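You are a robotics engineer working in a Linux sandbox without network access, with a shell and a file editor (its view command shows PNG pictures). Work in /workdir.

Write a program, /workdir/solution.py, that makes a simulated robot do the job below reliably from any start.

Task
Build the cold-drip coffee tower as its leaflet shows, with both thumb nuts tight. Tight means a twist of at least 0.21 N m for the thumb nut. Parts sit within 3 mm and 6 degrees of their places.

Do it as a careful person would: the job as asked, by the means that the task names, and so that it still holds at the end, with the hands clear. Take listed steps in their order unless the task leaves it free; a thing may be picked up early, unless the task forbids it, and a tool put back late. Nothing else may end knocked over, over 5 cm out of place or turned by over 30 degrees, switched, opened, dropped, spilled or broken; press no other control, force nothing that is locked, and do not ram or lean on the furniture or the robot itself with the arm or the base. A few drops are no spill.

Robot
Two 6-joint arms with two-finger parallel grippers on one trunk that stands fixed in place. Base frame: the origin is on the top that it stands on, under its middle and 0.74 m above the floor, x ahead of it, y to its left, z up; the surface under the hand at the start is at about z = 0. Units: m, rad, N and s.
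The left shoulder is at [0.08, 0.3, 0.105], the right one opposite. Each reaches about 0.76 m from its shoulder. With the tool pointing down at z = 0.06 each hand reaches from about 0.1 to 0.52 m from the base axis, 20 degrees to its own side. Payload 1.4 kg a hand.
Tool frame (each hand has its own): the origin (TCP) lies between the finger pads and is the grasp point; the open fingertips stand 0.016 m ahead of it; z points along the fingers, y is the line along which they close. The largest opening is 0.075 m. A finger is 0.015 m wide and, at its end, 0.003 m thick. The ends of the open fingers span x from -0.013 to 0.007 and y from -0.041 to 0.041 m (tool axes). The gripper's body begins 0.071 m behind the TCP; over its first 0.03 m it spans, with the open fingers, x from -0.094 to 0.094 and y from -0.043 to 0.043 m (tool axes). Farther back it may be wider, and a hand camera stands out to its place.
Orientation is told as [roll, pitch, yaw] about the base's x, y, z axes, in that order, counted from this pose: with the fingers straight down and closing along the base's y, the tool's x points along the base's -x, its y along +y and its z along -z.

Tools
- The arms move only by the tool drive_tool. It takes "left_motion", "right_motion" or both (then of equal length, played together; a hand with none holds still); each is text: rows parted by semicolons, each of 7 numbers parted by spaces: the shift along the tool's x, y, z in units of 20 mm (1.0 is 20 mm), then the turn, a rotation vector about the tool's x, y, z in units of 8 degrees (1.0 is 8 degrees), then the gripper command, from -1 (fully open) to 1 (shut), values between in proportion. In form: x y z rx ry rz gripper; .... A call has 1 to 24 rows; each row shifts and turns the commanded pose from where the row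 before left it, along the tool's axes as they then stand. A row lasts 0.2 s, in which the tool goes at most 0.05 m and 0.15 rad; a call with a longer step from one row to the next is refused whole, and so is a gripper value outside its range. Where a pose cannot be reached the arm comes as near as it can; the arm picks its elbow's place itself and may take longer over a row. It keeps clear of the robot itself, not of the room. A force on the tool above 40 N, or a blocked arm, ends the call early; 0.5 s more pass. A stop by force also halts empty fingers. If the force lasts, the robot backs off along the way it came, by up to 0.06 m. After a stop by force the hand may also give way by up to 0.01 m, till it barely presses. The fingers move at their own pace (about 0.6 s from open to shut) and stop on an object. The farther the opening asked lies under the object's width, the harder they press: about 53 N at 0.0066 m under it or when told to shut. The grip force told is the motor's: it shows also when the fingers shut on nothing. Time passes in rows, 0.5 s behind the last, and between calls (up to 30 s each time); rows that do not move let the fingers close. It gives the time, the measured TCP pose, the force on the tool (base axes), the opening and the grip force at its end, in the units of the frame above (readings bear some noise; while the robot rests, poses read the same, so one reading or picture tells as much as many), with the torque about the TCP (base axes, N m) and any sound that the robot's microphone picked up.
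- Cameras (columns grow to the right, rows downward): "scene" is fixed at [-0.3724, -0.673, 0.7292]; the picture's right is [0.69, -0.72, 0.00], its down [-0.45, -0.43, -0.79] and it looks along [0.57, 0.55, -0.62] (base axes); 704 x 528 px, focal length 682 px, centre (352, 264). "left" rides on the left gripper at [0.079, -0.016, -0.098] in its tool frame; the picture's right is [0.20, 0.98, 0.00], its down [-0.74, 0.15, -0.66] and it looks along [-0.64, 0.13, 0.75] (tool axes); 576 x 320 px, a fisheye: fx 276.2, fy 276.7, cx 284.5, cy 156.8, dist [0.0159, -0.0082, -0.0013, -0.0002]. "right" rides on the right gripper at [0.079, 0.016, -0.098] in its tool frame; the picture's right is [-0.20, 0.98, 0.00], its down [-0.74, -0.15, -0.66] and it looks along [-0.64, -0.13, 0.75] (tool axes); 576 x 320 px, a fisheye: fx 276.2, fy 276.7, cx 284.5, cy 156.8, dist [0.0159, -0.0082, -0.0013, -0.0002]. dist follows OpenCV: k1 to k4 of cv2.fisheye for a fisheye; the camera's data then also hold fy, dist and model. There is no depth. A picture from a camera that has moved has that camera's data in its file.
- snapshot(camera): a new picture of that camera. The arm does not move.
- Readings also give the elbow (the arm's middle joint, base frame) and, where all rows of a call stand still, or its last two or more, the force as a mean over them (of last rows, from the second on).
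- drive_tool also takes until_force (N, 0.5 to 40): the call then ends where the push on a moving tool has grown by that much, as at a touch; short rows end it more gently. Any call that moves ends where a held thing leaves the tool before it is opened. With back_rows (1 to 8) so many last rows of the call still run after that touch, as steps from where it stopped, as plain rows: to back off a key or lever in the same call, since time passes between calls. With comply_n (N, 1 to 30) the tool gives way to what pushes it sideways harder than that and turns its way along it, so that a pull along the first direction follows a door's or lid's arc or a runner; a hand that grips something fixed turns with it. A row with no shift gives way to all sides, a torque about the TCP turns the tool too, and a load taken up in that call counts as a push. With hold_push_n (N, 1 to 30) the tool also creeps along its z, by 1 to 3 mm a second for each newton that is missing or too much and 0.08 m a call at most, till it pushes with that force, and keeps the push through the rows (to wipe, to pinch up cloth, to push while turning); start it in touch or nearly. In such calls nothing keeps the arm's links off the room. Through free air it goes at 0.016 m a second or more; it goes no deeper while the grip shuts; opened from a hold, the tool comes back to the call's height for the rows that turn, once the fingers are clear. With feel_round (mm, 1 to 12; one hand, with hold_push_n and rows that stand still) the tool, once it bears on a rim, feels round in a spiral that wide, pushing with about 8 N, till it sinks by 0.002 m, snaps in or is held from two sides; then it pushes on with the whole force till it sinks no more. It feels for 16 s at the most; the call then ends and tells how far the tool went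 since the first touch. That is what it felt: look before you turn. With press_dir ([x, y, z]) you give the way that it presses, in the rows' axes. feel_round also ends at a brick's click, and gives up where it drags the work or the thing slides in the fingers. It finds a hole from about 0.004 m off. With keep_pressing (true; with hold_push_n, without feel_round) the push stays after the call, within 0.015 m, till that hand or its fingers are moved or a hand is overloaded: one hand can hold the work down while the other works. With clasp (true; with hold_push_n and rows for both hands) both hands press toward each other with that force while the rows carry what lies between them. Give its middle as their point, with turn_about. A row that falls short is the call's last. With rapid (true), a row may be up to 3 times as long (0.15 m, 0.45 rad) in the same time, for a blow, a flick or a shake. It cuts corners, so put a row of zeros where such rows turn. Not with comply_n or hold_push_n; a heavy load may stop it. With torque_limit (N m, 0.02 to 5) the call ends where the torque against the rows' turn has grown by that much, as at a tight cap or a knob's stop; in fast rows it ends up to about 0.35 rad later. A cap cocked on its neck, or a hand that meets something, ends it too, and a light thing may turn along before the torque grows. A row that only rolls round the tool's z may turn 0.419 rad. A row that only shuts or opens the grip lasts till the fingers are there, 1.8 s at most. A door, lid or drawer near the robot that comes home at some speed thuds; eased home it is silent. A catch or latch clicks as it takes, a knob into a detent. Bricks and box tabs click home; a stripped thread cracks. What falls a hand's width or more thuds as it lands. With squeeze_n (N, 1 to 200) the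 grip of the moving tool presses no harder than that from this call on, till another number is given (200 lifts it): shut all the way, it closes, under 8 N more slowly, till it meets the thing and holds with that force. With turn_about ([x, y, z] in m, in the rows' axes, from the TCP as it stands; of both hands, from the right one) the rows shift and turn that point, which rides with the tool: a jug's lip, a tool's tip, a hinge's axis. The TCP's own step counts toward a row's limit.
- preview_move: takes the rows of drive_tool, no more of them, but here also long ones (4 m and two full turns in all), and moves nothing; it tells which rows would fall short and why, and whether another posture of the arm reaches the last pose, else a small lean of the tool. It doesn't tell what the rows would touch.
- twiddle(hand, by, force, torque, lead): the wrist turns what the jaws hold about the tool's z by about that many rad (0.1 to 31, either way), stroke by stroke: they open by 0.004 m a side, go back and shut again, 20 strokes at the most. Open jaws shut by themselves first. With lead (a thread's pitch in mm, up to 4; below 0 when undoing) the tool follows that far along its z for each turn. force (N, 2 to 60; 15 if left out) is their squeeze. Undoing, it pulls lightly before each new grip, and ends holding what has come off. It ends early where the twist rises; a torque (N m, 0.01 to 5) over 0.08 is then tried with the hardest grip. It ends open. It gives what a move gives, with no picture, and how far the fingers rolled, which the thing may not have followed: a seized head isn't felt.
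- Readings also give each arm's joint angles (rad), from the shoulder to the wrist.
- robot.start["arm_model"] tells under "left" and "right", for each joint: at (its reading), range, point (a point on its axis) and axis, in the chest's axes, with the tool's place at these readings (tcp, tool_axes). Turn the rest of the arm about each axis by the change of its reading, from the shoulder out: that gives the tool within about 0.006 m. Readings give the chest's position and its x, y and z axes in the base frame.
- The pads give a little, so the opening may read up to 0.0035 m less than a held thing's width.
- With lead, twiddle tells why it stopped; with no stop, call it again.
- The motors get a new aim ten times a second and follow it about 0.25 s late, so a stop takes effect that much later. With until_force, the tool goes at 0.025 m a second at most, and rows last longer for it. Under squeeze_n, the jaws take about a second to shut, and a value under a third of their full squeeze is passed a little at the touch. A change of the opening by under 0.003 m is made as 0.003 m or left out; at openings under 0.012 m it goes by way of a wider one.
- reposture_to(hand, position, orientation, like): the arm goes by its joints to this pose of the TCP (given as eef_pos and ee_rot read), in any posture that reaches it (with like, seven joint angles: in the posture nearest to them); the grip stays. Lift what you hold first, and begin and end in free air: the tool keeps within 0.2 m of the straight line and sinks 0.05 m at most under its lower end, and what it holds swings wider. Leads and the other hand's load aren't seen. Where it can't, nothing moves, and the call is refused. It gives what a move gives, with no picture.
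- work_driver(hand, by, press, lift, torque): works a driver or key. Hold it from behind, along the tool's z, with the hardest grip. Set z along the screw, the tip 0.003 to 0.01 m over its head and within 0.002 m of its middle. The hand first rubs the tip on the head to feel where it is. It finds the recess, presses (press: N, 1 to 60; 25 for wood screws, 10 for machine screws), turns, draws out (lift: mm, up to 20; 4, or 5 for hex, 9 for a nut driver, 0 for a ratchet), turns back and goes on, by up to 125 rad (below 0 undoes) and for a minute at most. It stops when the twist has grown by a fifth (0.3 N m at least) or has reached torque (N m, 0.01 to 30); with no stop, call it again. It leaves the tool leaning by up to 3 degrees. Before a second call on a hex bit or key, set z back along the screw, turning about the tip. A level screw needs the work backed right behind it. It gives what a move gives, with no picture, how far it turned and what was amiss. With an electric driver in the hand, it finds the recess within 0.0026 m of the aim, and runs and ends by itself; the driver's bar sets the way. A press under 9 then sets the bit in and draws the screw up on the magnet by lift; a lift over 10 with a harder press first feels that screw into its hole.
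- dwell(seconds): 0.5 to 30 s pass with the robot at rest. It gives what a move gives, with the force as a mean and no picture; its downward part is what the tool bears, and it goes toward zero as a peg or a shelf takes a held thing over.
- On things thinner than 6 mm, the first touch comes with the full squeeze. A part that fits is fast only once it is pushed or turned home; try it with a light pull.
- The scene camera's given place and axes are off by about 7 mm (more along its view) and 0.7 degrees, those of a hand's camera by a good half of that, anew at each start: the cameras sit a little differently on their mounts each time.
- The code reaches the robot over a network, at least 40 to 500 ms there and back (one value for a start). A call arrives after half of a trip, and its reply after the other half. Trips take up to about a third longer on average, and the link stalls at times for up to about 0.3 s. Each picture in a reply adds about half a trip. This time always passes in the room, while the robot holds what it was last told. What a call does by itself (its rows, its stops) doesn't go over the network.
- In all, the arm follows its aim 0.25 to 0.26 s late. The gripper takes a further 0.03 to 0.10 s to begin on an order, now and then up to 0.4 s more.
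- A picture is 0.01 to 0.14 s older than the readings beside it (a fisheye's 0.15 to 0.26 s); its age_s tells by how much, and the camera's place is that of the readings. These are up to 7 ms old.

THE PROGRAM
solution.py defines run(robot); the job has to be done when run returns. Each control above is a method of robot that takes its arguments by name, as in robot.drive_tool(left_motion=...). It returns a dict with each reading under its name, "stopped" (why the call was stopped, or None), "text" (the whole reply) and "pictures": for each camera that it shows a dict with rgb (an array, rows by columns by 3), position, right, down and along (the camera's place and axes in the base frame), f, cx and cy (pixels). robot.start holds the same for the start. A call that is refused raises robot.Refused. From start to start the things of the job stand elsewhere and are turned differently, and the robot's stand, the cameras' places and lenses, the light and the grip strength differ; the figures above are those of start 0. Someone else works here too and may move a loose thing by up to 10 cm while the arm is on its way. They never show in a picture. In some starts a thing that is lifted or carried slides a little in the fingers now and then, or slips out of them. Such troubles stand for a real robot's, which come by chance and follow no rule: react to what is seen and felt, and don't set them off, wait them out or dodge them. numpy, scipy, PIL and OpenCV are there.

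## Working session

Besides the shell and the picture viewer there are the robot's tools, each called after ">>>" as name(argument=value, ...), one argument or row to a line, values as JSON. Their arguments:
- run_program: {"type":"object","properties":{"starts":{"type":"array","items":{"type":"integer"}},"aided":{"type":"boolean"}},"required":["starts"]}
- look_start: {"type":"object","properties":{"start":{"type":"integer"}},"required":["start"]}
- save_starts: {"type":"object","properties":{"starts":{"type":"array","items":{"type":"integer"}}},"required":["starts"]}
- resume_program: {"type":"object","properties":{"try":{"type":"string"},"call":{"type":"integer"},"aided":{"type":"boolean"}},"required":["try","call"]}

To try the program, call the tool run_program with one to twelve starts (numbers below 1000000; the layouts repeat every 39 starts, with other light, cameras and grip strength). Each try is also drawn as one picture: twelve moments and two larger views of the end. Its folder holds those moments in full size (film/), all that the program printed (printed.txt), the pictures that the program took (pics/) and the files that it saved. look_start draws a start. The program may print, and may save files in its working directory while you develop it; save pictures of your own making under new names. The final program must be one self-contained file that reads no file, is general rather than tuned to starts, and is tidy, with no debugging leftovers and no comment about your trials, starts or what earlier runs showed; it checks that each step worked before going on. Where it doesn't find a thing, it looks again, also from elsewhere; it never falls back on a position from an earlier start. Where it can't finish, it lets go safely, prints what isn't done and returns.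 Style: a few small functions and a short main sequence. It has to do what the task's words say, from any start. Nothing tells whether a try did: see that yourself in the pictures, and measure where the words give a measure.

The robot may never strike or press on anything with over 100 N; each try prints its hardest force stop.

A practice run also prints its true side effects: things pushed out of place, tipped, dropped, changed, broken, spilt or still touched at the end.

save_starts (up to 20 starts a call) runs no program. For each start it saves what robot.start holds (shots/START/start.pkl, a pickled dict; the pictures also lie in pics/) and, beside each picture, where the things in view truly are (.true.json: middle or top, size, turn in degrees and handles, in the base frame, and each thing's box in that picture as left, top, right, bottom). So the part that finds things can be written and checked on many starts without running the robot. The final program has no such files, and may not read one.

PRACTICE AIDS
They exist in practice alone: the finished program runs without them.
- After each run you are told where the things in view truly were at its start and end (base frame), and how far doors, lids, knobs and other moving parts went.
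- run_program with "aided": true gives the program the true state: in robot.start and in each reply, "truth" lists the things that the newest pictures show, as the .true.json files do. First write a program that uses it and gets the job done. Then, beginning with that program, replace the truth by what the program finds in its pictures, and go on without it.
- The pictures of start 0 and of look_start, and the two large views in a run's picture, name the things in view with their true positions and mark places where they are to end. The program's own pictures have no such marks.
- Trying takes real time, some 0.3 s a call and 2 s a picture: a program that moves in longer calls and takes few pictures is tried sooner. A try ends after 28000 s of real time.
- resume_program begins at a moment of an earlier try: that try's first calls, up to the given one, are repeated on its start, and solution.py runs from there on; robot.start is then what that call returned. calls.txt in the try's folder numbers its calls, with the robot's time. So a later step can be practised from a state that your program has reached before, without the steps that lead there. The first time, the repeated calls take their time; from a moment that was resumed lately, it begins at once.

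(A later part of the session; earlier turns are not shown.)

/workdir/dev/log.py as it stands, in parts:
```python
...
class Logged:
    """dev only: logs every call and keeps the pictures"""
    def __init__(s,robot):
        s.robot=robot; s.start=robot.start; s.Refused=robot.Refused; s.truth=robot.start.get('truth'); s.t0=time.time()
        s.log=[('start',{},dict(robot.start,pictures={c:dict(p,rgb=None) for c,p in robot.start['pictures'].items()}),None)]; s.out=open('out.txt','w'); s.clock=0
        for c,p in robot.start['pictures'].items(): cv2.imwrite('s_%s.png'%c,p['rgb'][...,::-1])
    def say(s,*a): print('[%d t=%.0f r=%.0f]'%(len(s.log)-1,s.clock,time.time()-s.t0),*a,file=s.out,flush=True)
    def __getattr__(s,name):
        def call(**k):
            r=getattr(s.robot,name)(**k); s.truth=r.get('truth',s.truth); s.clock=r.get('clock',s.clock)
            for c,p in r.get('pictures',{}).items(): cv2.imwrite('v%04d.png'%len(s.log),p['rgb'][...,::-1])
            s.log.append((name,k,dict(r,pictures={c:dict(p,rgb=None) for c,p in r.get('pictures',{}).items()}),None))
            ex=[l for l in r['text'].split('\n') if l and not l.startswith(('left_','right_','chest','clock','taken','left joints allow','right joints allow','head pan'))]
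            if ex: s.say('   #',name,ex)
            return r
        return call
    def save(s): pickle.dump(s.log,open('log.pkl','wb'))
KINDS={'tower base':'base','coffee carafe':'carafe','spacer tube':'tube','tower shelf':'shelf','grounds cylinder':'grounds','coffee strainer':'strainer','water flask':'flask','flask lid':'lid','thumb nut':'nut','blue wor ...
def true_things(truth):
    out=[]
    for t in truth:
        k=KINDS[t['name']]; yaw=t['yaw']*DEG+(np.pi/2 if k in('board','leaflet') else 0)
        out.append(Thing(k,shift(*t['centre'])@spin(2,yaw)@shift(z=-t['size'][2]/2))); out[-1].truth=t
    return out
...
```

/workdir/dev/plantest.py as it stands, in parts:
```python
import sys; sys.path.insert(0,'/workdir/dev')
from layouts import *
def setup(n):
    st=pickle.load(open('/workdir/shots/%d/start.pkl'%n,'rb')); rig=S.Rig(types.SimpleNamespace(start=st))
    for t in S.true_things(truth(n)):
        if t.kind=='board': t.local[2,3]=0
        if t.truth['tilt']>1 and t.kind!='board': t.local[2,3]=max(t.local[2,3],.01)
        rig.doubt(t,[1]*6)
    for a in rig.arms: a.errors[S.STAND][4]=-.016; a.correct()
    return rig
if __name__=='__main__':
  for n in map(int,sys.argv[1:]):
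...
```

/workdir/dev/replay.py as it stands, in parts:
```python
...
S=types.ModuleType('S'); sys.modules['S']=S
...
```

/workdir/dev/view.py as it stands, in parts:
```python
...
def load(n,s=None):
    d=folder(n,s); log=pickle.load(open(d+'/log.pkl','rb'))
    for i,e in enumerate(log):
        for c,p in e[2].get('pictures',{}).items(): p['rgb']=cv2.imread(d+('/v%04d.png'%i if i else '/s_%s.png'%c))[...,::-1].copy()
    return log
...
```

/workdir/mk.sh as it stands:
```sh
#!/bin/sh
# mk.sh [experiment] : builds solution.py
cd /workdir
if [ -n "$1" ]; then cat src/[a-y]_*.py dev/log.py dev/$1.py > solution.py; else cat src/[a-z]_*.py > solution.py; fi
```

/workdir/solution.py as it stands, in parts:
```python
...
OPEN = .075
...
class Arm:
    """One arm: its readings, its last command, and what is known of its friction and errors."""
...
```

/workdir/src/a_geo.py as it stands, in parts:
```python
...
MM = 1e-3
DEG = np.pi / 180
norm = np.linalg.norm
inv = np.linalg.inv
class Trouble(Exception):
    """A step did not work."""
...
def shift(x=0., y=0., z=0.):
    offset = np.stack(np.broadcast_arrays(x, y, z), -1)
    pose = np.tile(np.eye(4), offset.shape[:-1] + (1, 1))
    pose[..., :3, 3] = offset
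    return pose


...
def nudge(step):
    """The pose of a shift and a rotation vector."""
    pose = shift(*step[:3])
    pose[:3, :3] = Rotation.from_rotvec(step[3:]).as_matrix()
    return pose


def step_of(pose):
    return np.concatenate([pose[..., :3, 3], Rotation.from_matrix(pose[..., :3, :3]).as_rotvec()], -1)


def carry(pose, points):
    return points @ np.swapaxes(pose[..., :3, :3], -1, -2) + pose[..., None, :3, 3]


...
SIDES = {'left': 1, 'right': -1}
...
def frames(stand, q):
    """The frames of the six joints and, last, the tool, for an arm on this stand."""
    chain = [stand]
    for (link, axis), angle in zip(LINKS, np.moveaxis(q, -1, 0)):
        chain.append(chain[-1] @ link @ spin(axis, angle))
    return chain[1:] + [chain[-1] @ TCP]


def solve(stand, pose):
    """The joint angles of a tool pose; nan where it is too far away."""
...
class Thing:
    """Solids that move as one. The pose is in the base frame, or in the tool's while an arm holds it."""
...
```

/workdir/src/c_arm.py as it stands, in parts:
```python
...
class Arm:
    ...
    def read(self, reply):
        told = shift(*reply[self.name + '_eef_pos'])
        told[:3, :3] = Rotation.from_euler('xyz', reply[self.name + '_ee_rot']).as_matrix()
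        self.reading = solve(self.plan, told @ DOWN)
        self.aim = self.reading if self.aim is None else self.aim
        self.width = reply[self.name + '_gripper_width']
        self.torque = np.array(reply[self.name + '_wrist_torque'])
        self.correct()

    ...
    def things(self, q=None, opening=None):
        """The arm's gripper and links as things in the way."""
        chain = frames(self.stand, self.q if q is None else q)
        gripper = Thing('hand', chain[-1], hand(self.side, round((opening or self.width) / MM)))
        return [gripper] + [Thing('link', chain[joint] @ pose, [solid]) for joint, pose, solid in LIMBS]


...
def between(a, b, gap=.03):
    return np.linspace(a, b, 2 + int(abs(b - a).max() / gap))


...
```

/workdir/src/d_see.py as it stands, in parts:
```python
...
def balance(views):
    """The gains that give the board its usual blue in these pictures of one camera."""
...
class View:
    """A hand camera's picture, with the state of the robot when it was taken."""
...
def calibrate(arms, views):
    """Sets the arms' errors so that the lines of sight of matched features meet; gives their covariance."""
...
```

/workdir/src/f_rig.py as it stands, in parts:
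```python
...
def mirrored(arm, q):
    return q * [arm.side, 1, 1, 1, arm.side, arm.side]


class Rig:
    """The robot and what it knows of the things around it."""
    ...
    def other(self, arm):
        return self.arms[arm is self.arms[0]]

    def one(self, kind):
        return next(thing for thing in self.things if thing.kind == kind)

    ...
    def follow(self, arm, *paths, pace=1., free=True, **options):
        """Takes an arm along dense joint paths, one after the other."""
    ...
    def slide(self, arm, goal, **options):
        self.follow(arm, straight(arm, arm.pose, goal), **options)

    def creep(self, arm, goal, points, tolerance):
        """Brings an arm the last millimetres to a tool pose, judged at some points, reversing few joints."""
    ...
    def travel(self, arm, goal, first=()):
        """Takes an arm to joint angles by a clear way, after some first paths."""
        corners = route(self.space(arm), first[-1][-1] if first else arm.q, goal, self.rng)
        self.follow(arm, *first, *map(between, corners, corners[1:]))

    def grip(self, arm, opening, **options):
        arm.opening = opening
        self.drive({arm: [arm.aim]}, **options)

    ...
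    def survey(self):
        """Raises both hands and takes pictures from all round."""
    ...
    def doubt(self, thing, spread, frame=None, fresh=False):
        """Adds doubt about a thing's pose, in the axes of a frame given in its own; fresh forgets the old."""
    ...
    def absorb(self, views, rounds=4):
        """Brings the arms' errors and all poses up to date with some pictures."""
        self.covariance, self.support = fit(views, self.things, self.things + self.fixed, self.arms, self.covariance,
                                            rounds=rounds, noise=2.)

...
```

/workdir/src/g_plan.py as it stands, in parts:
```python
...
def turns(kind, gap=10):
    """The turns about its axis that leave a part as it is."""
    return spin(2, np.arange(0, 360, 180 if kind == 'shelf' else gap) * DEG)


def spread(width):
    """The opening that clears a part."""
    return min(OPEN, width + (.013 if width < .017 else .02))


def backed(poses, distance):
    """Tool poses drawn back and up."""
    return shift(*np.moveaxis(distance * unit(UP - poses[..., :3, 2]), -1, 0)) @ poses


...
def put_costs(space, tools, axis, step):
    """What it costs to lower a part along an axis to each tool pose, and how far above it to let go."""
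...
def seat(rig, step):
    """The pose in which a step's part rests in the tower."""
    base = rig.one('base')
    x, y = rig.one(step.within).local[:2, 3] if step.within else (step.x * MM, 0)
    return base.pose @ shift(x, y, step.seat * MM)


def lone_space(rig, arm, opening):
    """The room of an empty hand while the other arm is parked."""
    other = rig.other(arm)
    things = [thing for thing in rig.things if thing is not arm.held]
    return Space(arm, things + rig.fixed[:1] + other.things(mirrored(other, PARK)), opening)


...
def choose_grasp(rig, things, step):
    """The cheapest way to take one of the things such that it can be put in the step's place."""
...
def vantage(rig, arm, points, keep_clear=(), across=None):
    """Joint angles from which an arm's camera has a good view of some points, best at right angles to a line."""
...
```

```bash
cd /workdir; cat > src/h_work.py <<'E'


# ---------------------------------------------------------------- taking and putting

# Doubts in mm and degrees: of a part in the fingers, in the tool's axes, and of the tower after a touch.
GRIPPED, SLIPPED, JOGGED = (1.5, .3, 1.5, .5, 2, .5), (1.5, .1, 1.5, .2, 2, .2), (1.5, 1.5, .2, .4, .4, .8)


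def park(rig, arm):
    if abs(arm.q - mirrored(arm, PARK)).max() > .1:
        arm.opening = .004
        rig.travel(arm, mirrored(arm, PARK))


def take(rig, grasp):
    """Grips a part, lifts it and measures how it sits in the fingers."""
    _, arm, thing, pose, width = grasp
    park(rig, rig.other(arm))
    arm.opening = spread(width)
    rig.travel(arm, solve(arm.stand, backed(thing.pose @ pose, .05)))
    for distance, tolerance in (.04, .002), (0, .001):
        rig.look(arm)
        goal = backed(thing.pose @ pose, distance)
        rig.slide(arm, goal, pace=.6)
        rig.creep(arm, goal, [goal[:3, 3]], tolerance)
    rig.look(arm)
    rig.grip(arm, 0)
    if abs(arm.width + .001 - width) > .004:
        raise Trouble('the %s is not between the fingers' % thing.kind)
    off = step_of(inv(arm.pose) @ thing.pose @ pose) * [1, 0, 1, 0, 1, 0]
    arm.held, thing.holder, thing.local = thing, arm, nudge(off) @ inv(pose)
    rig.doubt(thing, GRIPPED, inv(thing.local), fresh=True)
    rig.slide(arm, shift(z=.035) @ arm.pose, pace=.6, free=False)
    rig.look(arm)


def fitting(step):
    """The points of a part, in its own frame, that have to meet the tower exactly."""
    return np.array([[-.075, 0, 0], [.075, 0, 0]] if step.kind == 'shelf' else [[0, 0, .01 * (step.kind == 'flask')]])


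def insert(rig, arm, step, turn, drop):
    """Lines the held part up over its place, with the other camera watching, and lowers it."""
    thing, watcher, base = arm.held, rig.other(arm), rig.one('base')
    rim = (step.rim - step.seat) * MM

    def part(height):
        return seat(rig, step) @ shift(z=height) @ turn

    def tool(height):
        return part(height) @ inv(thing.local)

    def look():
        rig.doubt(thing, SLIPPED, inv(thing.local))
        rig.look(arm, watcher)

    rig.travel(arm, solve(arm.stand, tool(rim + .02)))
    sweep = [tool(rim + .02), tool(rim), tool((rim + drop) / 2), tool(drop), backed(tool(drop), .045)]
    sweep = [each for q in solve(arm.stand, np.array(sweep)) if np.isfinite(q).all() for each in arm.things(q, OPEN)]
    points = carry(part(rim), fitting(step))
    rig.travel(watcher, vantage(rig, watcher, points, sweep, arm.pose[:3, 2]))
    entry = max(rim - .011, drop)
    for attempt in range(5):
        look()
        rig.slide(arm, tool(rim + .005), pace=.5)
        for tolerance in .0008, .0005:
            rig.creep(arm, tool(rim + .003), carry(part(rim + .003), fitting(step)), tolerance)
            rig.look(arm, watcher)
        rig.slide(arm, tool(entry - .001), pace=.3, free=False)
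        rig.doubt(base, JOGGED)
        look()
        if carry(inv(seat(rig, step)) @ thing.pose, fitting(step))[:, 2].max() - fitting(step)[0, 2] < (rim + entry) / 2:
            break
        rig.slide(arm, tool(rim + .012), pace=.5, free=False)
        rig.doubt(base, JOGGED)
    else:
        raise Trouble('the %s does not go in' % step.kind)
    if entry > drop:
        rig.slide(arm, tool(drop), pace=.8, free=False)
        rig.doubt(base, JOGGED)
        look()


def release(rig, arm, width, holder=None, pose=None):
    """Opens the fingers, draws them back and looks how the part stands."""
    thing = arm.held
    pose = thing.pose if pose is None else pose
    rig.grip(arm, spread(width))
    arm.held, thing.holder, thing.local = None, holder, inv(holder.pose) @ pose if holder else pose
    rig.doubt(thing, (1.2, 1.2, 1.5, 1.5, 1.5, .5), fresh=True)
    rig.doubt(rig.one('base'), JOGGED)
    rig.slide(arm, backed(arm.pose, .045), pace=.7, free=False)
    rig.look(*rig.arms)


def put(rig, arm, step, width):
    thing, place, spins = arm.held, seat(rig, step), turns(step.kind)
    costs, drops = put_costs(lone_space(rig, arm, spread(width)), place @ spins @ inv(thing.local), place[:3, 2], step)
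    if costs.min() == np.inf:
        raise Trouble('the %s cannot be put in as it is held' % step.kind)
    insert(rig, arm, step, spins[costs.argmin()], drops[costs.argmin()])
    release(rig, arm, width, rig.one('base'), seat(rig, step) @ spins[costs.argmin()])


def mount(rig, step):
    loose = [thing for thing in rig.things if thing.kind == step.kind and not thing.holder]
    grasp = choose_grasp(rig, loose, step)
    if grasp.cost == np.inf:
        raise Trouble('no way to take the %s' % step.kind)
    take(rig, grasp)
    put(rig, grasp.arm, step, grasp.width)
E
cat >> dev/log.py <<'E'
def tdiff(t):
    "estimate less truth"
    T=[u for u in (L.truth or []) if KINDS[u['name']]==t.kind]
    if not T or t.kind in('board','leaflet'): return ''
    c=carry(t.pose,np.array([[0,0,(t.points[:,2].max())/2]]))[0]; u=min(T,key=lambda u:norm(c-u['centre']))
    return 'err%s tilt %.1f/%s'%(((c-u['centre'])/MM).round(1),np.degrees(np.arccos(min(1,t.pose[2,2]))),u['tilt'])+(' yaw %.1f/%s'%(np.degrees(np.arctan2(t.pose[1,0],t.pose[0,0])),u['yaw']) if t.kind in('base','shelf','nut') else '')
def mmdeg(p): return (step_of(p)/np.repeat([MM,DEG],3)).round(1).tolist()
FOCUS=[None]
def trace():
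    G=globals()
    def wrap(owner,name,after,before=None):
        f=getattr(owner,name) if owner else G[name]
        def g(*a,**k):
            n=len(L.log)
            if before: before(*a,**k)
            r=f(*a,**k)
            if after: after(r,len(L.log)-n,*a,**k)
            return r
        setattr(owner,name,g) if owner else G.__setitem__(name,g)
    def looked(r,n,rig,*arms):
        t=FOCUS[0]; b=rig.one('base'); s=lambda t:'%d/%.2f'%rig.support.get(t,(0,0))
        if t is None: return
        rel=inv(b.pose)@t.pose; near=t.holder is not None and abs(rel[1,3])<.02 and abs(rel[0,3])<.1
        say('  look',''.join(a.name[0] for a in arms),t.kind,s(t),tdiff(t),*(('| at',(rel[:3,3]/MM).round(1),'lean',(rel[:2,2]/DEG).round(1),'yaw %.1f'%np.degrees(np.arctan(rel[1,0]/rel[0,0])) if t.kind=='shelf' else '','| base',s(b),tdiff(b)) if near else ()))
    wrap(Rig,'look',looked)
    wrap(Rig,'creep',lambda r,n,rig,arm,goal,pts,tol:say('  creep',n,'miss',((carry(arm.pose@inv(goal),np.array(pts))-pts)/MM).round(1).tolist()))
    wrap(Rig,'slide',lambda r,n,rig,arm,goal,**k:say('  slide miss',((arm.pose-goal)[:3,3]/MM).round(1),'F',L.log[-1][2][arm.name+'_force']))
    wrap(Rig,'grip',lambda r,n,rig,arm,o,**k:say('  grip %.1f -> %.1f'%(o/MM,arm.width/MM),L.log[-1][2][arm.name+'_grasp_force']))
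    wrap(None,'take',lambda r,n,rig,g:say('  held off plan',mmdeg(g.thing.local@g.pose)),lambda rig,g:(FOCUS.__setitem__(0,g.thing),say('TAKE',g.thing.kind,g.arm.name,'cost %.1f'%g.cost,'at',g.pose[:3,3]/MM,'t %.0f'%np.degrees(np.arccos(-g.pose[2,2])))))
    wrap(None,'insert',None,lambda rig,arm,step,turn,drop,*a:say(' INSERT',step,'drop',drop))
def checkpoint(rig,tag):
    th=rig.things; ref=lambda h:None if h is None else h.name if h in rig.arms else th.index(h)
    pickle.dump(dict(call=len(L.log)-1,cov=rig.covariance,things=[(t.kind,t.local,ref(t.holder),{k:v for k,v in vars(t).items() if k not in('kind','local','holder','solids','points')}) for t in th],
        arms=[{k:(th.index(v) if k=='held' and v else v) for k,v in vars(a).items()} for a in rig.arms]),open('ck_%s.pkl'%tag,'wb')); say('CHECKPOINT',tag)
    L.save()
def restore(robot,d):
    rig=Rig.__new__(Rig); rig.arms=[]
    for v in d['arms']: a=Arm.__new__(Arm); vars(a).update(v); rig.arms.append(a)
    real=globals()['Arm']; it=iter(rig.arms); globals()['Arm']=lambda *a:next(it); Rig.__init__(rig,robot); globals()['Arm']=real
    rig.covariance=d['cov']; rig.things=[Thing(k,p) for k,p,_,_ in d['things']]
    for t,(_,_,h,x) in zip(rig.things,d['things']): t.holder=None if h is None else rig.arms[h=='right'] if isinstance(h,str) else rig.things[h]; vars(t).update(x)
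    for a in rig.arms: a.held=None if a.held is None else rig.things[a.held]
    return rig
def aided_start(robot):
    rig=Rig(robot); views=rig.survey(); rig.covariance=4*calibrate(rig.arms,views)
    for a in rig.arms: a.gains=balance([v for v in views if v.arm is a])
    for t in true_things(robot.start['truth']):
        if t.kind=='board': t.local[2,3]=0
        rig.doubt(t,(2,2,.2,.1,.1,2))
    rig.absorb(views,5); say(*['%s %s'%(t.kind,tdiff(t)) for t in rig.things],sep='\n')
    for a in rig.arms: park(rig,a)
    return rig
E
sed -i "s/for c,p in robot.start\['pictures'\].items()/for c,p in robot.start.get('pictures',{}).items()/g" dev/log.py
cat > dev/x3.py <<'E'
def main(robot):
    trace(); rig=aided_start(robot)
    for i,step in enumerate(STEPS[:9]):
        checkpoint(rig,i); mount(rig,step)
    checkpoint(rig,9)
E
./mk.sh x3; cat > dev/fake.py <<'E'
# kinematic stand-in for the robot, to test programs offline (no vision: fit is stubbed)
import sys; sys.path.insert(0,'/workdir/dev')
from plantest import *
from scipy.spatial.transform import Rotation
class Fake:
    class Refused(Exception): pass
    def __init__(s,start):
        s.start=dict(start); s.r={k:v for k,v in start.items() if k!='pictures'}; s.r['clock']=0; s.T={}; s.plan={h:S.shift(.06,.3*k,.105) for h,k in S.SIDES.items()}; s.width=lambda h:0
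        for h in s.plan:
            T=S.shift(*start[h+'_eef_pos']); T[:3,:3]=Rotation.from_euler('xyz',start[h+'_ee_rot']).as_matrix(); s.T[h]=T@S.DOWN
        s.q={h:S.solve(s.plan[h],s.T[h]) for h in s.T}; s.rng=np.random.default_rng(1)
    def drive_tool(s,**k):
        for h in s.T:
            if h+'_motion' not in k: continue
            rows=np.array([r.split() for r in k[h+'_motion'].split(';')],float); assert len(rows)<=24
            d=np.array([7,14,16,14,14,14])*1e-3*(1+.1*s.rng.normal(size=6))
            for r in rows:
                st=r[:6]*np.repeat([.02,8*S.DEG],3)
                assert S.norm(st[:3])<=.05 and S.norm(st[3:])<=.15,'ROW TOO LONG'
                s.T[h]=s.T[h]@S.nudge(st); a=S.solve(s.plan[h],s.T[h]); assert np.isfinite(a).all(); s.q[h]=np.clip(s.q[h],a-d,a+d)
            T=S.frames(s.plan[h],s.q[h])[-1]
            s.r[h+'_eef_pos']=T[:3,3].tolist(); s.r[h+'_ee_rot']=Rotation.from_matrix((T@S.DOWN)[:3,:3]).as_euler('xyz').tolist(); w=(1-rows[-1,6])/2*.075; s.r[h+'_gripper_width']=w if w>1e-4 else s.width(h)
        s.r['clock']+=.2*len(rows)+.8
        return dict(s.r,stopped=None,text='')
    def snapshot(s,camera): s.r['clock']+=.4; return dict(pictures={camera:s.start['pictures'][camera]},text='',stopped=None)
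def faked(n):
    import os; os.makedirs('/tmp/fk',exist_ok=True); os.chdir('/tmp/fk')
    rig=setup(n); F=Fake(rig.robot.start); S.L=rig.robot=S.Logged(F); S.say=S.L.say; S.cv2=types.SimpleNamespace(imwrite=lambda *a:0); S.fit=lambda v,t,s,a,c,**k:(c,{x:(200,.7) for x in t})
    take=S.take
    def tk(rig,g,*a): F.width=lambda h:g.width-.001; return take(rig,g,*a)
    S.take=tk; S.trace()
    for a in rig.arms: rig.follow(a,S.between(a.q,a.q-[0,0,.65,0,0,0])); a.opening=.004
    for a in rig.arms: S.park(rig,a)
    return rig
if __name__=='__main__':
    rig=faked(int(sys.argv[1]))
    for step in S.STEPS[:9]: S.mount(rig,step); print(step.kind,S.L.clock,time.time()-S.L.t0,len(S.L.log),flush=True)
E
python3 dev/fake.py 35; head -40 /tmp/fk/out.txt | cut -c1-170
```

```text
carafe 60.59999999999997 4.115350008010864 34
tube 113.20000000000006 9.632857322692871 69
tube 159.40000000000012 13.606917381286621 101
shelf 221.80000000000015 18.025049686431885 140
grounds 281.3999999999999 21.482751607894897 178
strainer 343.3999999999996 26.11830973625183 215
tube 393.5999999999992 30.848531007766724 247
tube 441.19999999999885 34.13436841964722 280
shelf 487.39999999999844 36.999815702438354 313
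[4 t=14 r=2] TAKE carafe left cost 1.0 at [-0.7544  0.133  36.6428] t 40
[6 t=19 r=2]   look l carafe 200/0.70 
[7 t=21 r=2]   slide miss [-0.4  0.8  6. ] F [-0.7, -0.2, -0.5]
[8 t=22 r=2]   creep 1 miss [[-0.0, -0.9, -2.6]]
[9 t=22 r=2]   look l carafe 200/0.70 
[10 t=25 r=2]   slide miss [-0.1  0.2 -1.2] F [-0.7, -0.2, -0.5]
[10 t=25 r=2]   creep 0 miss [[-0.1, 0.2, -1.2]]
[11 t=25 r=2]   look l carafe 200/0.70 
[12 t=26 r=2]   grip 0.0 -> 57.0 0.0
[13 t=28 r=2]   slide miss [ 0.4 -0.2  5.4] F [-0.7, -0.2, -0.5]
[14 t=28 r=2]   look l carafe 200/0.70 
[14 t=28 r=2]   held off plan [0.9, 0.0, -0.8, 0.0, -0.0, 0.0]
[14 t=28 r=2]  INSERT Step(kind='carafe', x=0, seat=25, rim=28, drop=0, within=None) drop 0.0
[21 t=51 r=4]   look lr carafe 200/0.70  | at [-0.2 -0.2 47.1] lean [0.2 0.2]  | base 200/0.70 
[22 t=53 r=4]   slide miss [ 0.1  0.3 -1.2] F [-0.7, -0.2, -0.5]
[22 t=53 r=4]   creep 0 miss [[0.0, 0.2, 0.8]]
[24 t=53 r=4]   look lr carafe 200/0.70  | at [-0.2  0.  31.8] lean [-0.1  0.1]  | base 200/0.70 
[24 t=53 r=4]   creep 0 miss [[0.0, 0.2, 0.8]]
[26 t=53 r=4]   look lr carafe 200/0.70  | at [-0.2  0.  31.8] lean [-0.1  0.1]  | base 200/0.70 
[27 t=57 r=4]   slide miss [ 0.3  0.9 -1. ] F [-0.7, -0.2, -0.5]
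[29 t=57 r=4]   look lr carafe 200/0.70  | at [-1.   0.4 23. ] lean [ 0.2 -0.2]  | base 200/0.70 
[30 t=59 r=4]   grip 75.0 -> 75.0 0.0
[31 t=61 r=4]   slide miss [ 1.  -0.4  7.4] F [-0.7, -0.2, -0.5]
[33 t=61 r=4]   look lr carafe 200/0.70  | at [ 0.  0. 25.] lean [0. 0.]  | base 200/0.70 
[33 t=61 r=8] TAKE tube left cost 1.2 at [-4.4894 -3.767  66.6294] t 65
[38 t=77 r=8]   look l tube 200/0.70 
[39 t=79 r=8]   slide miss [ 0.4 -1.3  0.6] F [-0.7, -0.2, -0.5]
[39 t=79 r=8]   creep 0 miss [[0.4, -1.3, 0.6]]
[40 t=79 r=8]   look l tube 200/0.70 
[41 t=81 r=8]   slide miss [ 0.3 -1.   0.4] F [-0.7, -0.2, -0.5]
[42 t=83 r=8]   creep 1 miss [[-0.0, -0.1, -0.7]]
[43 t=83 r=8]   look l tube 200/0.70 
[44 t=84 r=8]   grip 0.0 -> 17.0 0.0
[45 t=86 r=8]   slide miss [0.2 0.4 9. ] F [-0.7, -0.2, -0.5]
[46 t=86 r=8]   look l tube 200/0.70 
[46 t=86 r=8]   held off plan [0.4, 0.0, -0.6, -0.0, -0.1, -0.0]
[46 t=86 r=8]  INSERT Step(kind='tube', x=-75, seat=25, rim=219, drop=45, within=None) drop 0.0
[50 t=96 r=9]   look lr tube 200/0.70  | at [-76.   -0.  240.5] lean [-0.2 -0.1]  | base 200/0.70 
[51 t=98 r=9]   slide miss [-0.   1.3 -0.2] F [-0.7, -0.2, -0.5]
[54 t=102 r=10]   creep 3 miss [[-0.1, -0.2, 0.9]]
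```

>>> run_program(
  starts=[35,0,12],
  aided=true,
)

```text
start 35: the program ran to its end; ended at 63 s after 44 calls; force stops 0; side effects: none; picture: runs/011_start35/film.png
truly, at the start (base frame, m): tower base middle [0.294, -0.113, 0.12], turned -90.0 degrees; coffee carafe middle [0.402, 0.022, 0.043], turned 79.0 degrees; spacer tube middle [0.228, -0.283, 0.05], turned -90.0 degrees; spacer tube middle [0.293, -0.283, 0.05], turned -90.0 degrees; spacer tube middle [0.228, -0.343, 0.05], turned -90.0 degrees; spacer tube middle [0.293, -0.343, 0.05], turned -90.0 degrees; tower shelf middle [0.216, 0.147, 0.015], turned -90.0 degrees; tower shelf middle [0.316, 0.146, 0.015], turned -90.0 degrees; grounds cylinder middle [0.267, 0.288, 0.037], turned 97.0 degrees; coffee strainer middle [0.427, 0.209, 0.033], turned -171.0 degrees; water flask middle [0.418, -0.441, 0.05], turned 109.0 degrees; flask lid middle [0.482, -0.248, 0.025], turned 88.0 degrees; thumb nut middle [0.173, -0.167, 0.017], turned 170.0 degrees; thumb nut middle [0.415, -0.166, 0.017], turned 152.0 degrees; blue work board middle [0.329, -0.114, 0.016], turned -90.0 degrees; coffee tower leaflet middle [0.603, 0.17, 0.133], turned -90.0 degrees
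truly, at the end (base frame, m): tower base middle [0.294, -0.113, 0.12], turned -90.0 degrees; coffee carafe middle [0.402, 0.022, 0.043], turned 79.0 degrees; spacer tube middle [0.228, -0.283, 0.05], turned -90.0 degrees; spacer tube middle [0.293, -0.283, 0.05], turned -90.0 degrees; spacer tube middle [0.228, -0.343, 0.05], turned -90.0 degrees; spacer tube middle [0.293, -0.343, 0.05], turned -90.0 degrees; tower shelf middle [0.216, 0.147, 0.015], turned -90.0 degrees; tower shelf middle [0.316, 0.146, 0.015], turned -90.0 degrees; grounds cylinder middle [0.267, 0.288, 0.037], turned 97.0 degrees; coffee strainer middle [0.427, 0.209, 0.033], turned -171.0 degrees; water flask middle [0.418, -0.441, 0.05], turned 109.0 degrees; flask lid middle [0.482, -0.248, 0.025], turned 88.0 degrees; thumb nut middle [0.173, -0.167, 0.017], turned 170.0 degrees; thumb nut middle [0.415, -0.166, 0.017], turned 152.0 degrees; blue work board middle [0.329, -0.114, 0.016], turned -90.0 degrees; coffee tower leaflet middle [0.603, 0.17, 0.133], turned -90.0 degrees

start 0: the program ran to its end; ended at 61 s after 44 calls; force stops 0; side effects: none; picture: runs/011_start0/film.png
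truly, at the start (base frame, m): tower base middle [0.348, -0.119, 0.12], turned -98.0 degrees; coffee carafe middle [0.433, 0.224, 0.043], turned 56.0 degrees; spacer tube middle [0.223, -0.311, 0.05], turned -90.0 degrees; spacer tube middle [0.288, -0.311, 0.05], turned -90.0 degrees; spacer tube middle [0.223, -0.371, 0.05], turned -90.0 degrees; spacer tube middle [0.288, -0.371, 0.05], turned -90.0 degrees; tower shelf middle [0.161, 0.088, 0.015], turned 65.0 degrees; tower shelf middle [0.305, 0.119, 0.015], turned -90.0 degrees; grounds cylinder middle [0.19, -0.133, 0.037], turned 173.0 degrees; coffee strainer middle [0.245, 0.249, 0.033], turned 80.0 degrees; water flask middle [0.475, -0.162, 0.05], turned -31.0 degrees; flask lid middle [0.367, -0.435, 0.025], turned -104.0 degrees; thumb nut middle [0.165, -0.503, 0.017], turned -111.0 degrees; thumb nut middle [0.393, -0.266, 0.017], turned 155.0 degrees; blue work board middle [0.322, -0.141, 0.016], turned -90.0 degrees; coffee tower leaflet middle [0.603, 0.17, 0.133], turned -90.0 degrees
truly, at the end (base frame, m): tower base middle [0.348, -0.119, 0.12], turned -98.0 degrees; coffee carafe middle [0.433, 0.224, 0.043], turned 56.0 degrees; spacer tube middle [0.223, -0.311, 0.05], turned -90.0 degrees; spacer tube middle [0.288, -0.311, 0.05], turned -90.0 degrees; spacer tube middle [0.223, -0.371, 0.05], turned -90.0 degrees; spacer tube middle [0.288, -0.371, 0.05], turned -90.0 degrees; tower shelf middle [0.161, 0.088, 0.015], turned 65.0 degrees; tower shelf middle [0.305, 0.119, 0.015], turned -90.0 degrees; grounds cylinder middle [0.19, -0.133, 0.037], turned 173.0 degrees; coffee strainer middle [0.245, 0.249, 0.033], turned 80.0 degrees; water flask middle [0.475, -0.162, 0.05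], turned -31.0 degrees; flask lid middle [0.367, -0.435, 0.025], turned -104.0 degrees; thumb nut middle [0.165, -0.503, 0.017], turned -111.0 degrees; thumb nut middle [0.393, -0.266, 0.017], turned 155.0 degrees; blue work board middle [0.322, -0.141, 0.016], turned -90.0 degrees; coffee tower leaflet middle [0.603, 0.17, 0.133], turned -90.0 degrees

start 12: the program ran to its end; ended at 59 s after 44 calls; force stops 0; side effects: none; picture: runs/011_start12/film.png
truly, at the start (base frame, m): tower base middle [0.3, -0.01, 0.12], turned -90.0 degrees; coffee carafe middle [0.453, 0.055, 0.043], turned -75.0 degrees; spacer tube middle [0.235, -0.18, 0.05], turned -90.0 degrees; spacer tube middle [0.3, -0.18, 0.05], turned -90.0 degrees; spacer tube middle [0.235, -0.24, 0.05], turned -90.0 degrees; spacer tube middle [0.3, -0.24, 0.05], turned -90.0 degrees; tower shelf middle [0.164, -0.05, 0.014], turned -78.0 degrees; tower shelf middle [0.228, 0.29, 0.015], turned -47.0 degrees; grounds cylinder middle [0.44, 0.316, 0.037], turned -112.0 degrees; coffee strainer middle [0.453, 0.403, 0.033], turned -23.0 degrees; water flask middle [0.419, -0.048, 0.05], turned -88.0 degrees; flask lid middle [0.231, -0.313, 0.025], turned -166.0 degrees; thumb nut middle [0.39, -0.369, 0.017], turned -97.0 degrees; thumb nut middle [0.341, -0.226, 0.017], turned -113.0 degrees; coffee tower leaflet middle [0.603, 0.27, 0.133], turned -90.0 degrees; blue work board middle [0.335, -0.01, 0.016], turned -90.0 degrees
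truly, at the end (base frame, m): tower base middle [0.3, -0.01, 0.12], turned -90.0 degrees; coffee carafe middle [0.453, 0.055, 0.043], turned -75.0 degrees; spacer tube middle [0.235, -0.18, 0.05], turned -90.0 degrees; spacer tube middle [0.3, -0.18, 0.05], turned -90.0 degrees; spacer tube middle [0.235, -0.24, 0.05], turned -90.0 degrees; spacer tube middle [0.3, -0.24, 0.05], turned -90.0 degrees; tower shelf middle [0.164, -0.05, 0.014], turned -78.0 degrees; tower shelf middle [0.228, 0.29, 0.015], turned -47.0 degrees; grounds cylinder middle [0.44, 0.316, 0.037], turned -112.0 degrees; coffee strainer middle [0.453, 0.403, 0.033], turned -23.0 degrees; water flask middle [0.419, -0.048, 0.05], turned -88.0 degrees; flask lid middle [0.231, -0.313, 0.025], turned -166.0 degrees; thumb nut middle [0.39, -0.369, 0.017], turned -97.0 degrees; thumb nut middle [0.341, -0.226, 0.017], turned -113.0 degrees; coffee tower leaflet middle [0.603, 0.27, 0.133], turned -90.0 degrees; blue work board middle [0.335, -0.01, 0.016], turned -90.0 degrees
```

```bash
cd /workdir; tail -22 runs/011_start35/out.txt | cut -c1-200
```

```text
[44 t=62 r=146] Traceback (most recent call last):
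  File "solution.py", line 1225, in run
    try: main(L)
         ~~~~^^^
  File "solution.py", line 1281, in main
    trace(); rig=aided_start(robot)
                 ~~~~~~~~~~~^^^^^^^
  File "solution.py", line 1277, in aided_start
    rig.absorb(views,5); say(*['%s %s'%(t.kind,tdiff(t)) for t in rig.things],sep='\n')
                         ~~~^^^^^^^^^^^^^^^^^^^^^^^^^^^^^^^^^^^^^^^^^^^^^^^^^^^^^^^^^^^
TypeError: Logged.say() got an unexpected keyword argument 'sep'
```

```bash
cd /workdir; sed -i "s/say(\*\['%s %s'%(t.kind,tdiff(t)) for t in rig.things\],sep='\\\\n')/say('; '.join('%s %s'%(t.kind,tdiff(t)) for t in rig.things))/" dev/log.py; grep -n "rig.absorb(views,5)" dev/log.py; ./mk.sh x3; cat > /tmp/t.py <<'E'
import sys,os; sys.path.insert(0,'/workdir/dev')
from replay import *
os.chdir('/tmp/fk')
log=load(11,35)
class R:
    Refused=Exception; start=log[0][2]; i=0
    def __getattr__(s,n):
        def f(**k):
            s.i+=1; return log[min(s.i,44)][2] if s.i<=44 else log[42][2]
        return f
S.L=S.Logged(R()); S.say=print; S.trace(); S.park=lambda *a:0
rig=S.aided_start(S.L); S.checkpoint(rig,0); S.FOCUS[0]=rig.one('tube'); rig.snap=lambda a:S.View(a,log[43+(a.side<0)][2]['pictures'][a.name],rig.arms); t=time.time(); rig.look(*rig.arms); print(time.time()-t)
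r=S.restore(S.L,pickle.load(open('ck_0.pkl','rb'))); print(r.arms[0].q,r.things[0].kind)
E
python3 /tmp/t.py
```

```text
84:    rig.absorb(views,5); say('; '.join('%s %s'%(t.kind,tdiff(t)) for t in rig.things))
base err[ 0.1 -0.5  0.1] tilt 0.1/0 yaw -90.3/-90.0; carafe err[0.6 0.4 0.1] tilt 0.0/0; tube err[ 0.1 -0.4  0. ] tilt 0.0/0; tube err[ 0.2 -0.7  0. ] tilt 0.0/0; tube err[-0.3 -0.1  0. ] tilt 0.0/0; tube err[-0.2 -0.7 -0. ] tilt 0.0/0; shelf err[-1.1  0.2 -0.1] tilt 0.0/0 yaw -90.3/-90.0; shelf err[-0.5  0.8 -0.1] tilt 0.0/0 yaw -90.2/-90.0; grounds err[-1.1  0.5  0.1] tilt 0.0/0; strainer err[-0.4  0.9 -0.3] tilt 0.0/0; flask err[-0.3 -0.6 -0.2] tilt 0.0/0; lid err[-0.6  0.5  0. ] tilt 0.0/0; nut err[-0.4 -0.1  0. ] tilt 0.0/0 yaw 170.0/170.0; nut err[-0.1 -0.1 -0. ] tilt 0.0/0 yaw 152.0/152.0; board ; leaflet 
CHECKPOINT 0
  look lr tube 20/0.84 err[ 0.2 -0.4  0. ] tilt 0.0/0
0.5035502910614014
[-0.4722 -0.2542  1.4563  1.3507 -0.0607  0.9933] base
```

>>> run_program(
  starts=[35,0],
  aided=true,
)

```text
start 35: the program ran to its end; ended at 721 s after 435 calls; force stops 0; side effects: dripper carafe broken; picture: runs/012_start35/film.png
truly, at the start (base frame, m): tower base middle [0.294, -0.113, 0.12], turned -90.0 degrees; coffee carafe middle [0.402, 0.022, 0.043], turned 79.0 degrees; spacer tube middle [0.228, -0.283, 0.05], turned -90.0 degrees; spacer tube middle [0.293, -0.283, 0.05], turned -90.0 degrees; spacer tube middle [0.228, -0.343, 0.05], turned -90.0 degrees; spacer tube middle [0.293, -0.343, 0.05], turned -90.0 degrees; tower shelf middle [0.216, 0.147, 0.015], turned -90.0 degrees; tower shelf middle [0.316, 0.146, 0.015], turned -90.0 degrees; grounds cylinder middle [0.267, 0.288, 0.037], turned 97.0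 degrees; coffee strainer middle [0.427, 0.209, 0.033], turned -171.0 degrees; water flask middle [0.418, -0.441, 0.05], turned 109.0 degrees; flask lid middle [0.482, -0.248, 0.025], turned 88.0 degrees; thumb nut middle [0.173, -0.167, 0.017], turned 170.0 degrees; thumb nut middle [0.415, -0.166, 0.017], turned 152.0 degrees; blue work board middle [0.329, -0.114, 0.016], turned -90.0 degrees; coffee tower leaflet middle [0.603, 0.17, 0.133], turned -90.0 degrees
truly, at the end (base frame, m): tower base middle [0.294, -0.113, 0.12], turned -90.0 degrees; spacer tube middle [0.295, -0.039, 0.076], turned -39.0 degrees; spacer tube middle [0.294, -0.188, 0.166], turned -125.0 degrees; spacer tube middle [0.293, -0.188, 0.076], turned -82.0 degrees; spacer tube middle [0.295, -0.038, 0.166], turned -90.0 degrees; tower shelf middle [0.294, -0.114, 0.211], turned -91.0 degrees; tower shelf middle [0.295, -0.113, 0.121], turned -90.0 degrees; grounds cylinder middle [0.295, -0.112, 0.137], turned 88.0 degrees; coffee strainer middle [0.296, -0.113, 0.153], turned -139.0 degrees; water flask middle [0.418, -0.441, 0.05], turned 109.0 degrees; flask lid middle [0.482, -0.248, 0.025], turned 88.0 degrees; thumb nut middle [0.173, -0.167, 0.017], turned 170.0 degrees; thumb nut middle [0.415, -0.166, 0.017], turned 152.0 degrees; blue work board middle [0.329, -0.114, 0.016], turned -90.0 degrees; coffee tower leaflet middle [0.603, 0.17, 0.133], turned -90.0 degrees

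start 0: the program ran to its end; ended at 134 s after 69 calls; force stops 0; side effects: dripper carafe is still touched; picture: runs/012_start0/film.png
truly, at the start (base frame, m): tower base middle [0.348, -0.119, 0.12], turned -98.0 degrees; coffee carafe middle [0.433, 0.224, 0.043], turned 56.0 degrees; spacer tube middle [0.223, -0.311, 0.05], turned -90.0 degrees; spacer tube middle [0.288, -0.311, 0.05], turned -90.0 degrees; spacer tube middle [0.223, -0.371, 0.05], turned -90.0 degrees; spacer tube middle [0.288, -0.371, 0.05], turned -90.0 degrees; tower shelf middle [0.161, 0.088, 0.015], turned 65.0 degrees; tower shelf middle [0.305, 0.119, 0.015], turned -90.0 degrees; grounds cylinder middle [0.19, -0.133, 0.037], turned 173.0 degrees; coffee strainer middle [0.245, 0.249, 0.033], turned 80.0 degrees; water flask middle [0.475, -0.162, 0.05], turned -31.0 degrees; flask lid middle [0.367, -0.435, 0.025], turned -104.0 degrees; thumb nut middle [0.165, -0.503, 0.017], turned -111.0 degrees; thumb nut middle [0.393, -0.266, 0.017], turned 155.0 degrees; blue work board middle [0.322, -0.141, 0.016], turned -90.0 degrees; coffee tower leaflet middle [0.603, 0.17, 0.133], turned -90.0 degrees
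truly, at the end (base frame, m): tower base middle [0.349, -0.12, 0.12], turned -98.0 degrees; coffee carafe middle [0.347, -0.121, 0.069], turned 68.0 degrees; spacer tube middle [0.223, -0.311, 0.05], turned -90.0 degrees; spacer tube middle [0.288, -0.311, 0.05], turned -90.0 degrees; spacer tube middle [0.223, -0.371, 0.05], turned -90.0 degrees; spacer tube middle [0.288, -0.371, 0.05], turned -90.0 degrees; tower shelf middle [0.161, 0.088, 0.015], turned 65.0 degrees; tower shelf middle [0.305, 0.119, 0.015], turned -90.0 degrees; grounds cylinder middle [0.19, -0.133, 0.037], turned 173.0 degrees; coffee strainer middle [0.245, 0.249, 0.033], turned 80.0 degrees; water flask middle [0.475, -0.163, 0.05], turned -31.0 degrees; flask lid middle [0.367, -0.435, 0.025], turned -104.0 degrees; thumb nut middle [0.165, -0.503, 0.017], turned -111.0 degrees; thumb nut middle [0.393, -0.266, 0.017], turned 155.0 degrees; blue work board middle [0.322, -0.141, 0.016], turned -90.0 degrees; coffee tower leaflet middle [0.603, 0.17, 0.133], turned -90.0 degrees
```

```bash
cd /workdir; sed -n 2,75p runs/012_start35/out.txt | cut -c1-210; echo; tail -22 runs/012_start0/out.txt | cut -c1-250
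```

```text
[48 t=92 r=195] CHECKPOINT 0
[48 t=92 r=196] TAKE carafe left cost 1.0 at [-0.766   0.     36.6428] t 40
[50 t=98 r=210]   look l carafe 69/0.52 err[0.5 0.3 0.2] tilt 0.0/0
[51 t=101 r=214]   slide miss [ 0.3  1.5 -1.5] F [-0.4, 1.1, 1.6]
[51 t=101 r=214]   creep 0 miss [[0.3, 1.5, -1.5]]
[52 t=101 r=216]   look l carafe 77/0.58 err[0.4 0.2 0.2] tilt 0.0/0
[53 t=104 r=219]   slide miss [ 1.4  0.3 -1.3] F [0.9, 0.3, 2.3]
[54 t=105 r=222]   creep 1 miss [[-0.2, 0.1, -1.2]]
[55 t=105 r=223]   look l carafe 87/0.56 err[0.3 0.2 0.1] tilt 0.0/0
[56 t=107 r=230]   grip 0.0 -> 57.6 49.9
[57 t=109 r=237]   slide miss [-2.9  1.1 -6.4] F [-0.9, 0.2, -4.2]
[58 t=109 r=239]   look l carafe 89/0.67 err[-0.1 -0.3  0.3] tilt 0.8/1
[58 t=109 r=239]   held off plan [1.1, 0.1, -1.4, 0.1, 0.2, 0.1]
[58 t=109 r=239]  INSERT Step(kind='carafe', x=0, seat=25, rim=28, drop=0, within=None) drop 0.0
[65 t=134 r=305]   look lr carafe 218/0.71 err[-0.8 -0.3  0.5] tilt 1.0/1 | at [-1.3 -2.5 40.1] lean [0.4 1. ]  | base 550/0.64 err[ 0.  -0.4 -0. ] tilt 0.1/0 yaw -90.3/-90.0
[66 t=137 r=311]   slide miss [-1.8  2.  -6.3] F [0.0, 0.9, 0.9]
[73 t=145 r=334]   creep 7 miss [[0.5, 0.6, 0.4]]
[75 t=145 r=338]   look lr carafe 202/0.71 err[-0.6  0.4  0.7] tilt 0.4/0 | at [-0.7  0.5 30.2] lean [-0.1 -0.3]  | base 577/0.65 err[ 0.1 -0.3  0. ] tilt 0.1/0 yaw -90.3/-90.0
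[82 t=155 r=363]   creep 7 miss [[-1.0, 0.4, 1.8]]
[84 t=155 r=368]   look lr carafe 220/0.71 err[-0.7 -0.6 -0.1] tilt 1.2/1 | at [-0.6 -0.1 33.4] lean [-0.3 -1.1]  | base 598/0.67 err[-0.  -0.3  0. ] tilt 0.1/0 yaw -90.3/-90.0
[85 t=158 r=377]   slide miss [-0.9  2.   1.9] F [-1.0, 6.5, 0.2]
[87 t=158 r=383]   look lr carafe 189/0.68 err[-0.3  0.3 -0.4] tilt 0.6/0 | at [-1.5 -1.1 26.1] lean [ 0.3 -0.6]  | base 618/0.67 err[ 0.  0. -0.] tilt 0.1/0 yaw -90.3/-90.0
[88 t=161 r=392]   grip 75.0 -> 75.0 0.1
[89 t=163 r=395]   slide miss [-1.4  1.3  1.9] F [0.1, 1.0, -2.8]
[91 t=163 r=398]   look lr carafe 172/0.61 err[-0.1 -0.5  0.1] tilt 0.8/0 | at [-0.1 -0.8 25.5] lean [-0.6 -0.3]  | base 560/0.65 err[-0.1  0.1  0.1] tilt 0.1/0 yaw -90.4/-90.0
[91 t=163 r=398] CHECKPOINT 1
[91 t=163 r=401] TAKE tube left cost 1.2 at [-4.4894 -3.767  66.6294] t 65
[96 t=183 r=438]   look l tube 62/0.82 err[ 0.1 -0.3  0. ] tilt 0.0/0
[97 t=185 r=442]   slide miss [-0.7 -0.6 -0.8] F [-0.5, 0.9, 1.4]
[97 t=185 r=442]   creep 0 miss [[-0.7, -0.6, -0.8]]
[98 t=185 r=444]   look l tube 71/0.84 err[ 0.1 -0.3  0. ] tilt 0.0/0
[99 t=188 r=448]   slide miss [-0.1  1.7 -1.4] F [-2.3, 8.1, 0.4]
[100 t=189 r=450]   creep 1 miss [[0.0, -0.8, 0.6]]
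[101 t=189 r=452]   look l tube 123/0.84 err[ 0.2 -0.3 -0. ] tilt 0.0/0
[102 t=191 r=455]   grip 0.0 -> 16.9 49.9
[103 t=193 r=461]   slide miss [1.1 1.8 1. ] F [-1.1, 1.1, -4.0]
[104 t=193 r=464]   look l tube 86/0.84 err[ 0.2 -0.8 -0.1] tilt 0.2/0
[104 t=193 r=464]   held off plan [1.3, 0.1, 0.2, -0.1, -0.0, 0.2]
[104 t=193 r=464]  INSERT Step(kind='tube', x=-75, seat=25, rim=219, drop=45, within=None) drop 0.0
[109 t=207 r=505]   look lr tube 157/0.64 err[-1.   0.1  0.6] tilt 1.5/2 | at [-75.7   2.5 241.9] lean [0.2 1.5]  | base 44/0.71 err[-0.  -0.4  0.2] tilt 0.0/0 yaw -90.3/-90.0
[110 t=211 r=512]   slide miss [0.3 2.8 2.6] F [0.9, -3.9, 4.0]
[117 t=219 r=536]   creep 7 miss [[-1.3, -1.3, 0.4]]
[119 t=219 r=540]   look lr tube 146/0.59 err[-1.2  0.3  0.8] tilt 0.2/0 | at [-73.6  -1.6 222.1] lean [-0.2 -0. ]  | base 42/0.68 err[-0.  -0.4  0.2] tilt 0.0/0 yaw -90.3/-90.0
[126 t=229 r=565]   creep 7 miss [[0.3, 0.2, -1.0]]
[128 t=229 r=569]   look lr tube 148/0.56 err[-0.2  0.3  0.7] tilt 0.6/1 | at [-75.   -0.3 221. ] lean [ 0.4 -0.4]  | base 47/0.70 err[-0.  -0.4  0.2] tilt 0.0/0 yaw -90.3/-90.0
[129 t=233 r=577]   slide miss [ 0.7 -0.4  0.3] F [-0.2, -4.2, 3.8]
[131 t=233 r=583]   look lr tube 150/0.56 err[-0.4  0.   1. ] tilt 0.5/0 | at [-74.7   0.  207.3] lean [0.3 0.4]  | base 43/0.75 err[-0.  -0.4  0.2] tilt 0.0/0 yaw -90.2/-90.0
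[132 t=237 r=605]   slide miss [-0.5 -0.8  1.9] F [-0.7, -1.2, 3.4]
[134 t=237 r=611]   look lr tube 97/0.77 err[-0.7 -0.9  0.9] tilt 0.5/1 | at [-74.9  -0.1  26.1] lean [-0.6  0.1]  | base 320/0.60 err[-1.1 -1.2  0.3] tilt 0.1/0 yaw -90.4/-90.0
[135 t=239 r=619]   grip 38.0 -> 38.0 0.0
[136 t=241 r=622]   slide miss [2.  0.9 0.9] F [0.3, 0.2, -4.1]
[138 t=241 r=626]   look lr tube 66/0.68 err[-1.8  0.1  0.2] tilt 0.2/0 | at [-74.9  -0.1  25.4] lean [0.1 0. ]  | base 273/0.63 err[-0.9 -0.8  0.2] tilt 0.1/0 yaw -90.2/-90.0
[138 t=241 r=626] CHECKPOINT 2
[138 t=241 r=627] TAKE tube left cost 1.5 at [-5.507  -2.0044 72.6294] t 65
[141 t=254 r=650]   look l tube 50/0.52 err[-0.1  0.1  0.1] tilt 0.0/0
[142 t=257 r=653]   slide miss [ 0.7 -0.8  3.8] F [-1.1, -0.1, 2.8]
[143 t=258 r=655]   creep 1 miss [[0.6, -0.9, -0.8]]
[144 t=258 r=657]   look l tube 66/0.46 err[-0.1  0.1  0.1] tilt 0.0/0
[145 t=261 r=661]   slide miss [ 1.2  0.8 -0.1] F [-2.6, 8.0, -0.5]
[152 t=269 r=679]   creep 7 miss [[0.5, 0.4, -1.9]]
[153 t=269 r=681]   look l tube 118/0.56 err[-0.1 -0.   0.1] tilt 0.1/0
[154 t=271 r=685]   grip 0.0 -> 16.1 49.8
[155 t=273 r=692]   slide miss [-0.   0.4 -4.9] F [-0.8, -1.3, -2.6]
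[156 t=273 r=694]   look l tube 82/0.55 err[ 0.1 -0.1  0.6] tilt 0.2/1
[156 t=273 r=694]   held off plan [-0.9, 0.1, -0.4, -0.1, -0.9, 0.1]
[156 t=273 r=694]  INSERT Step(kind='tube', x=75, seat=25, rim=219, drop=45, within=None) drop 0.0
[160 t=283 r=734]   look lr tube 159/0.53 err[-0.9  0.3  0.8] tilt 0.7/1 | at [ 76.1  -0.8 239.1] lean [0.4 0.5]  | base 47/0.81 err[-1.1 -0.4  0.1] tilt 0.0/0 yaw -90.3/-90.0
[161 t=286 r=743]   slide miss [ 0.6  0.7 -1.7] F [2.8, -7.3, 5.5]
[168 t=295 r=770]   creep 7 miss [[-0.5, 0.5, 0.7]]
[170 t=295 r=776]   look lr tube 157/0.56 err[-0.2  0.5  0.5] tilt 0.2/0 | at [ 74.4  -0.7 222.8] lean [-0.2  0.1]  | base 45/0.78 err[-1.2 -0.3  0.1] tilt 0.0/0 yaw -90.3/-90.0
[177 t=305 r=809]   creep 7 miss [[0.2, -0.2, -3.2]]
[179 t=305 r=814]   look lr tube 155/0.56 err[-1.1 -0.2  0.8] tilt 0.6/1 | at [ 75.3   0.2 219.1] lean [-0.5  0.3]  | base 44/0.79 err[-1.2 -0.3  0.1] tilt 0.0/0 yaw -90.3/-90.0
[180 t=308 r=826]   slide miss [0.5 1.  2.6] F [3.2, -5.1, 4.6]
[182 t=308 r=833]   look lr tube 151/0.54 err[-1.2  1.   0.1] tilt 0.4/0 | at [ 74.2   0.7 209.3] lean [-0.3 -0.1]  | base 38/0.80 err[-1.3 -0.1  0.1] tilt 0.1/0 yaw -90.3/-90.0

    checkpoint(rig,i); mount(rig,step)
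                       ~~~~~^^^^^^^^^^
  File "solution.py", line 1193, in mount
    put(rig, grasp.arm, step, grasp.width)
    ~~~^^^^^^^^^^^^^^^^^^^^^^^^^^^^^^^^^^^
  File "solution.py", line 1183, in put
    insert(rig, arm, step, spins[costs.argmin()], drops[costs.argmin()])
    ~~~~~~^^^^^^^^^^^^^^^^^^^^^^^^^^^^^^^^^^^^^^^^^^^^^^^^^^^^^^^^^^^^^^
  File "solution.py", line 1243, in g
    r=f(*a,**k)
  File "solution.py", line 1149, in insert
    rig.creep(arm, tool(rim + .003), carry(part(rim + .003), fitting(step)), tolerance)
    ~~~~~~~~~^^^^^^^^^^^^^^^^^^^^^^^^^^^^^^^^^^^^^^^^^^^^^^^^^^^^^^^^^^^^^^^^^^^^^^^^^^
  File "solution.py", line 1243, in g
    r=f(*a,**k)
  File "solution.py", line 883, in creep
    self.drive({arm: [arm.command(arm.q + step, lead)] * 2})
    ~~~~~~~~~~^^^^^^^^^^^^^^^^^^^^^^^^^^^^^^^^^^^^^^^^^^^^^^
  File "solution.py", line 840, in drive
    raise Stopped(reply['stopped'] or 'a pose was out of reach')
<run_path>.Stopped: stopped in row 2 (left hand): the arm was blocked; the commanded pose is now the measured one
```

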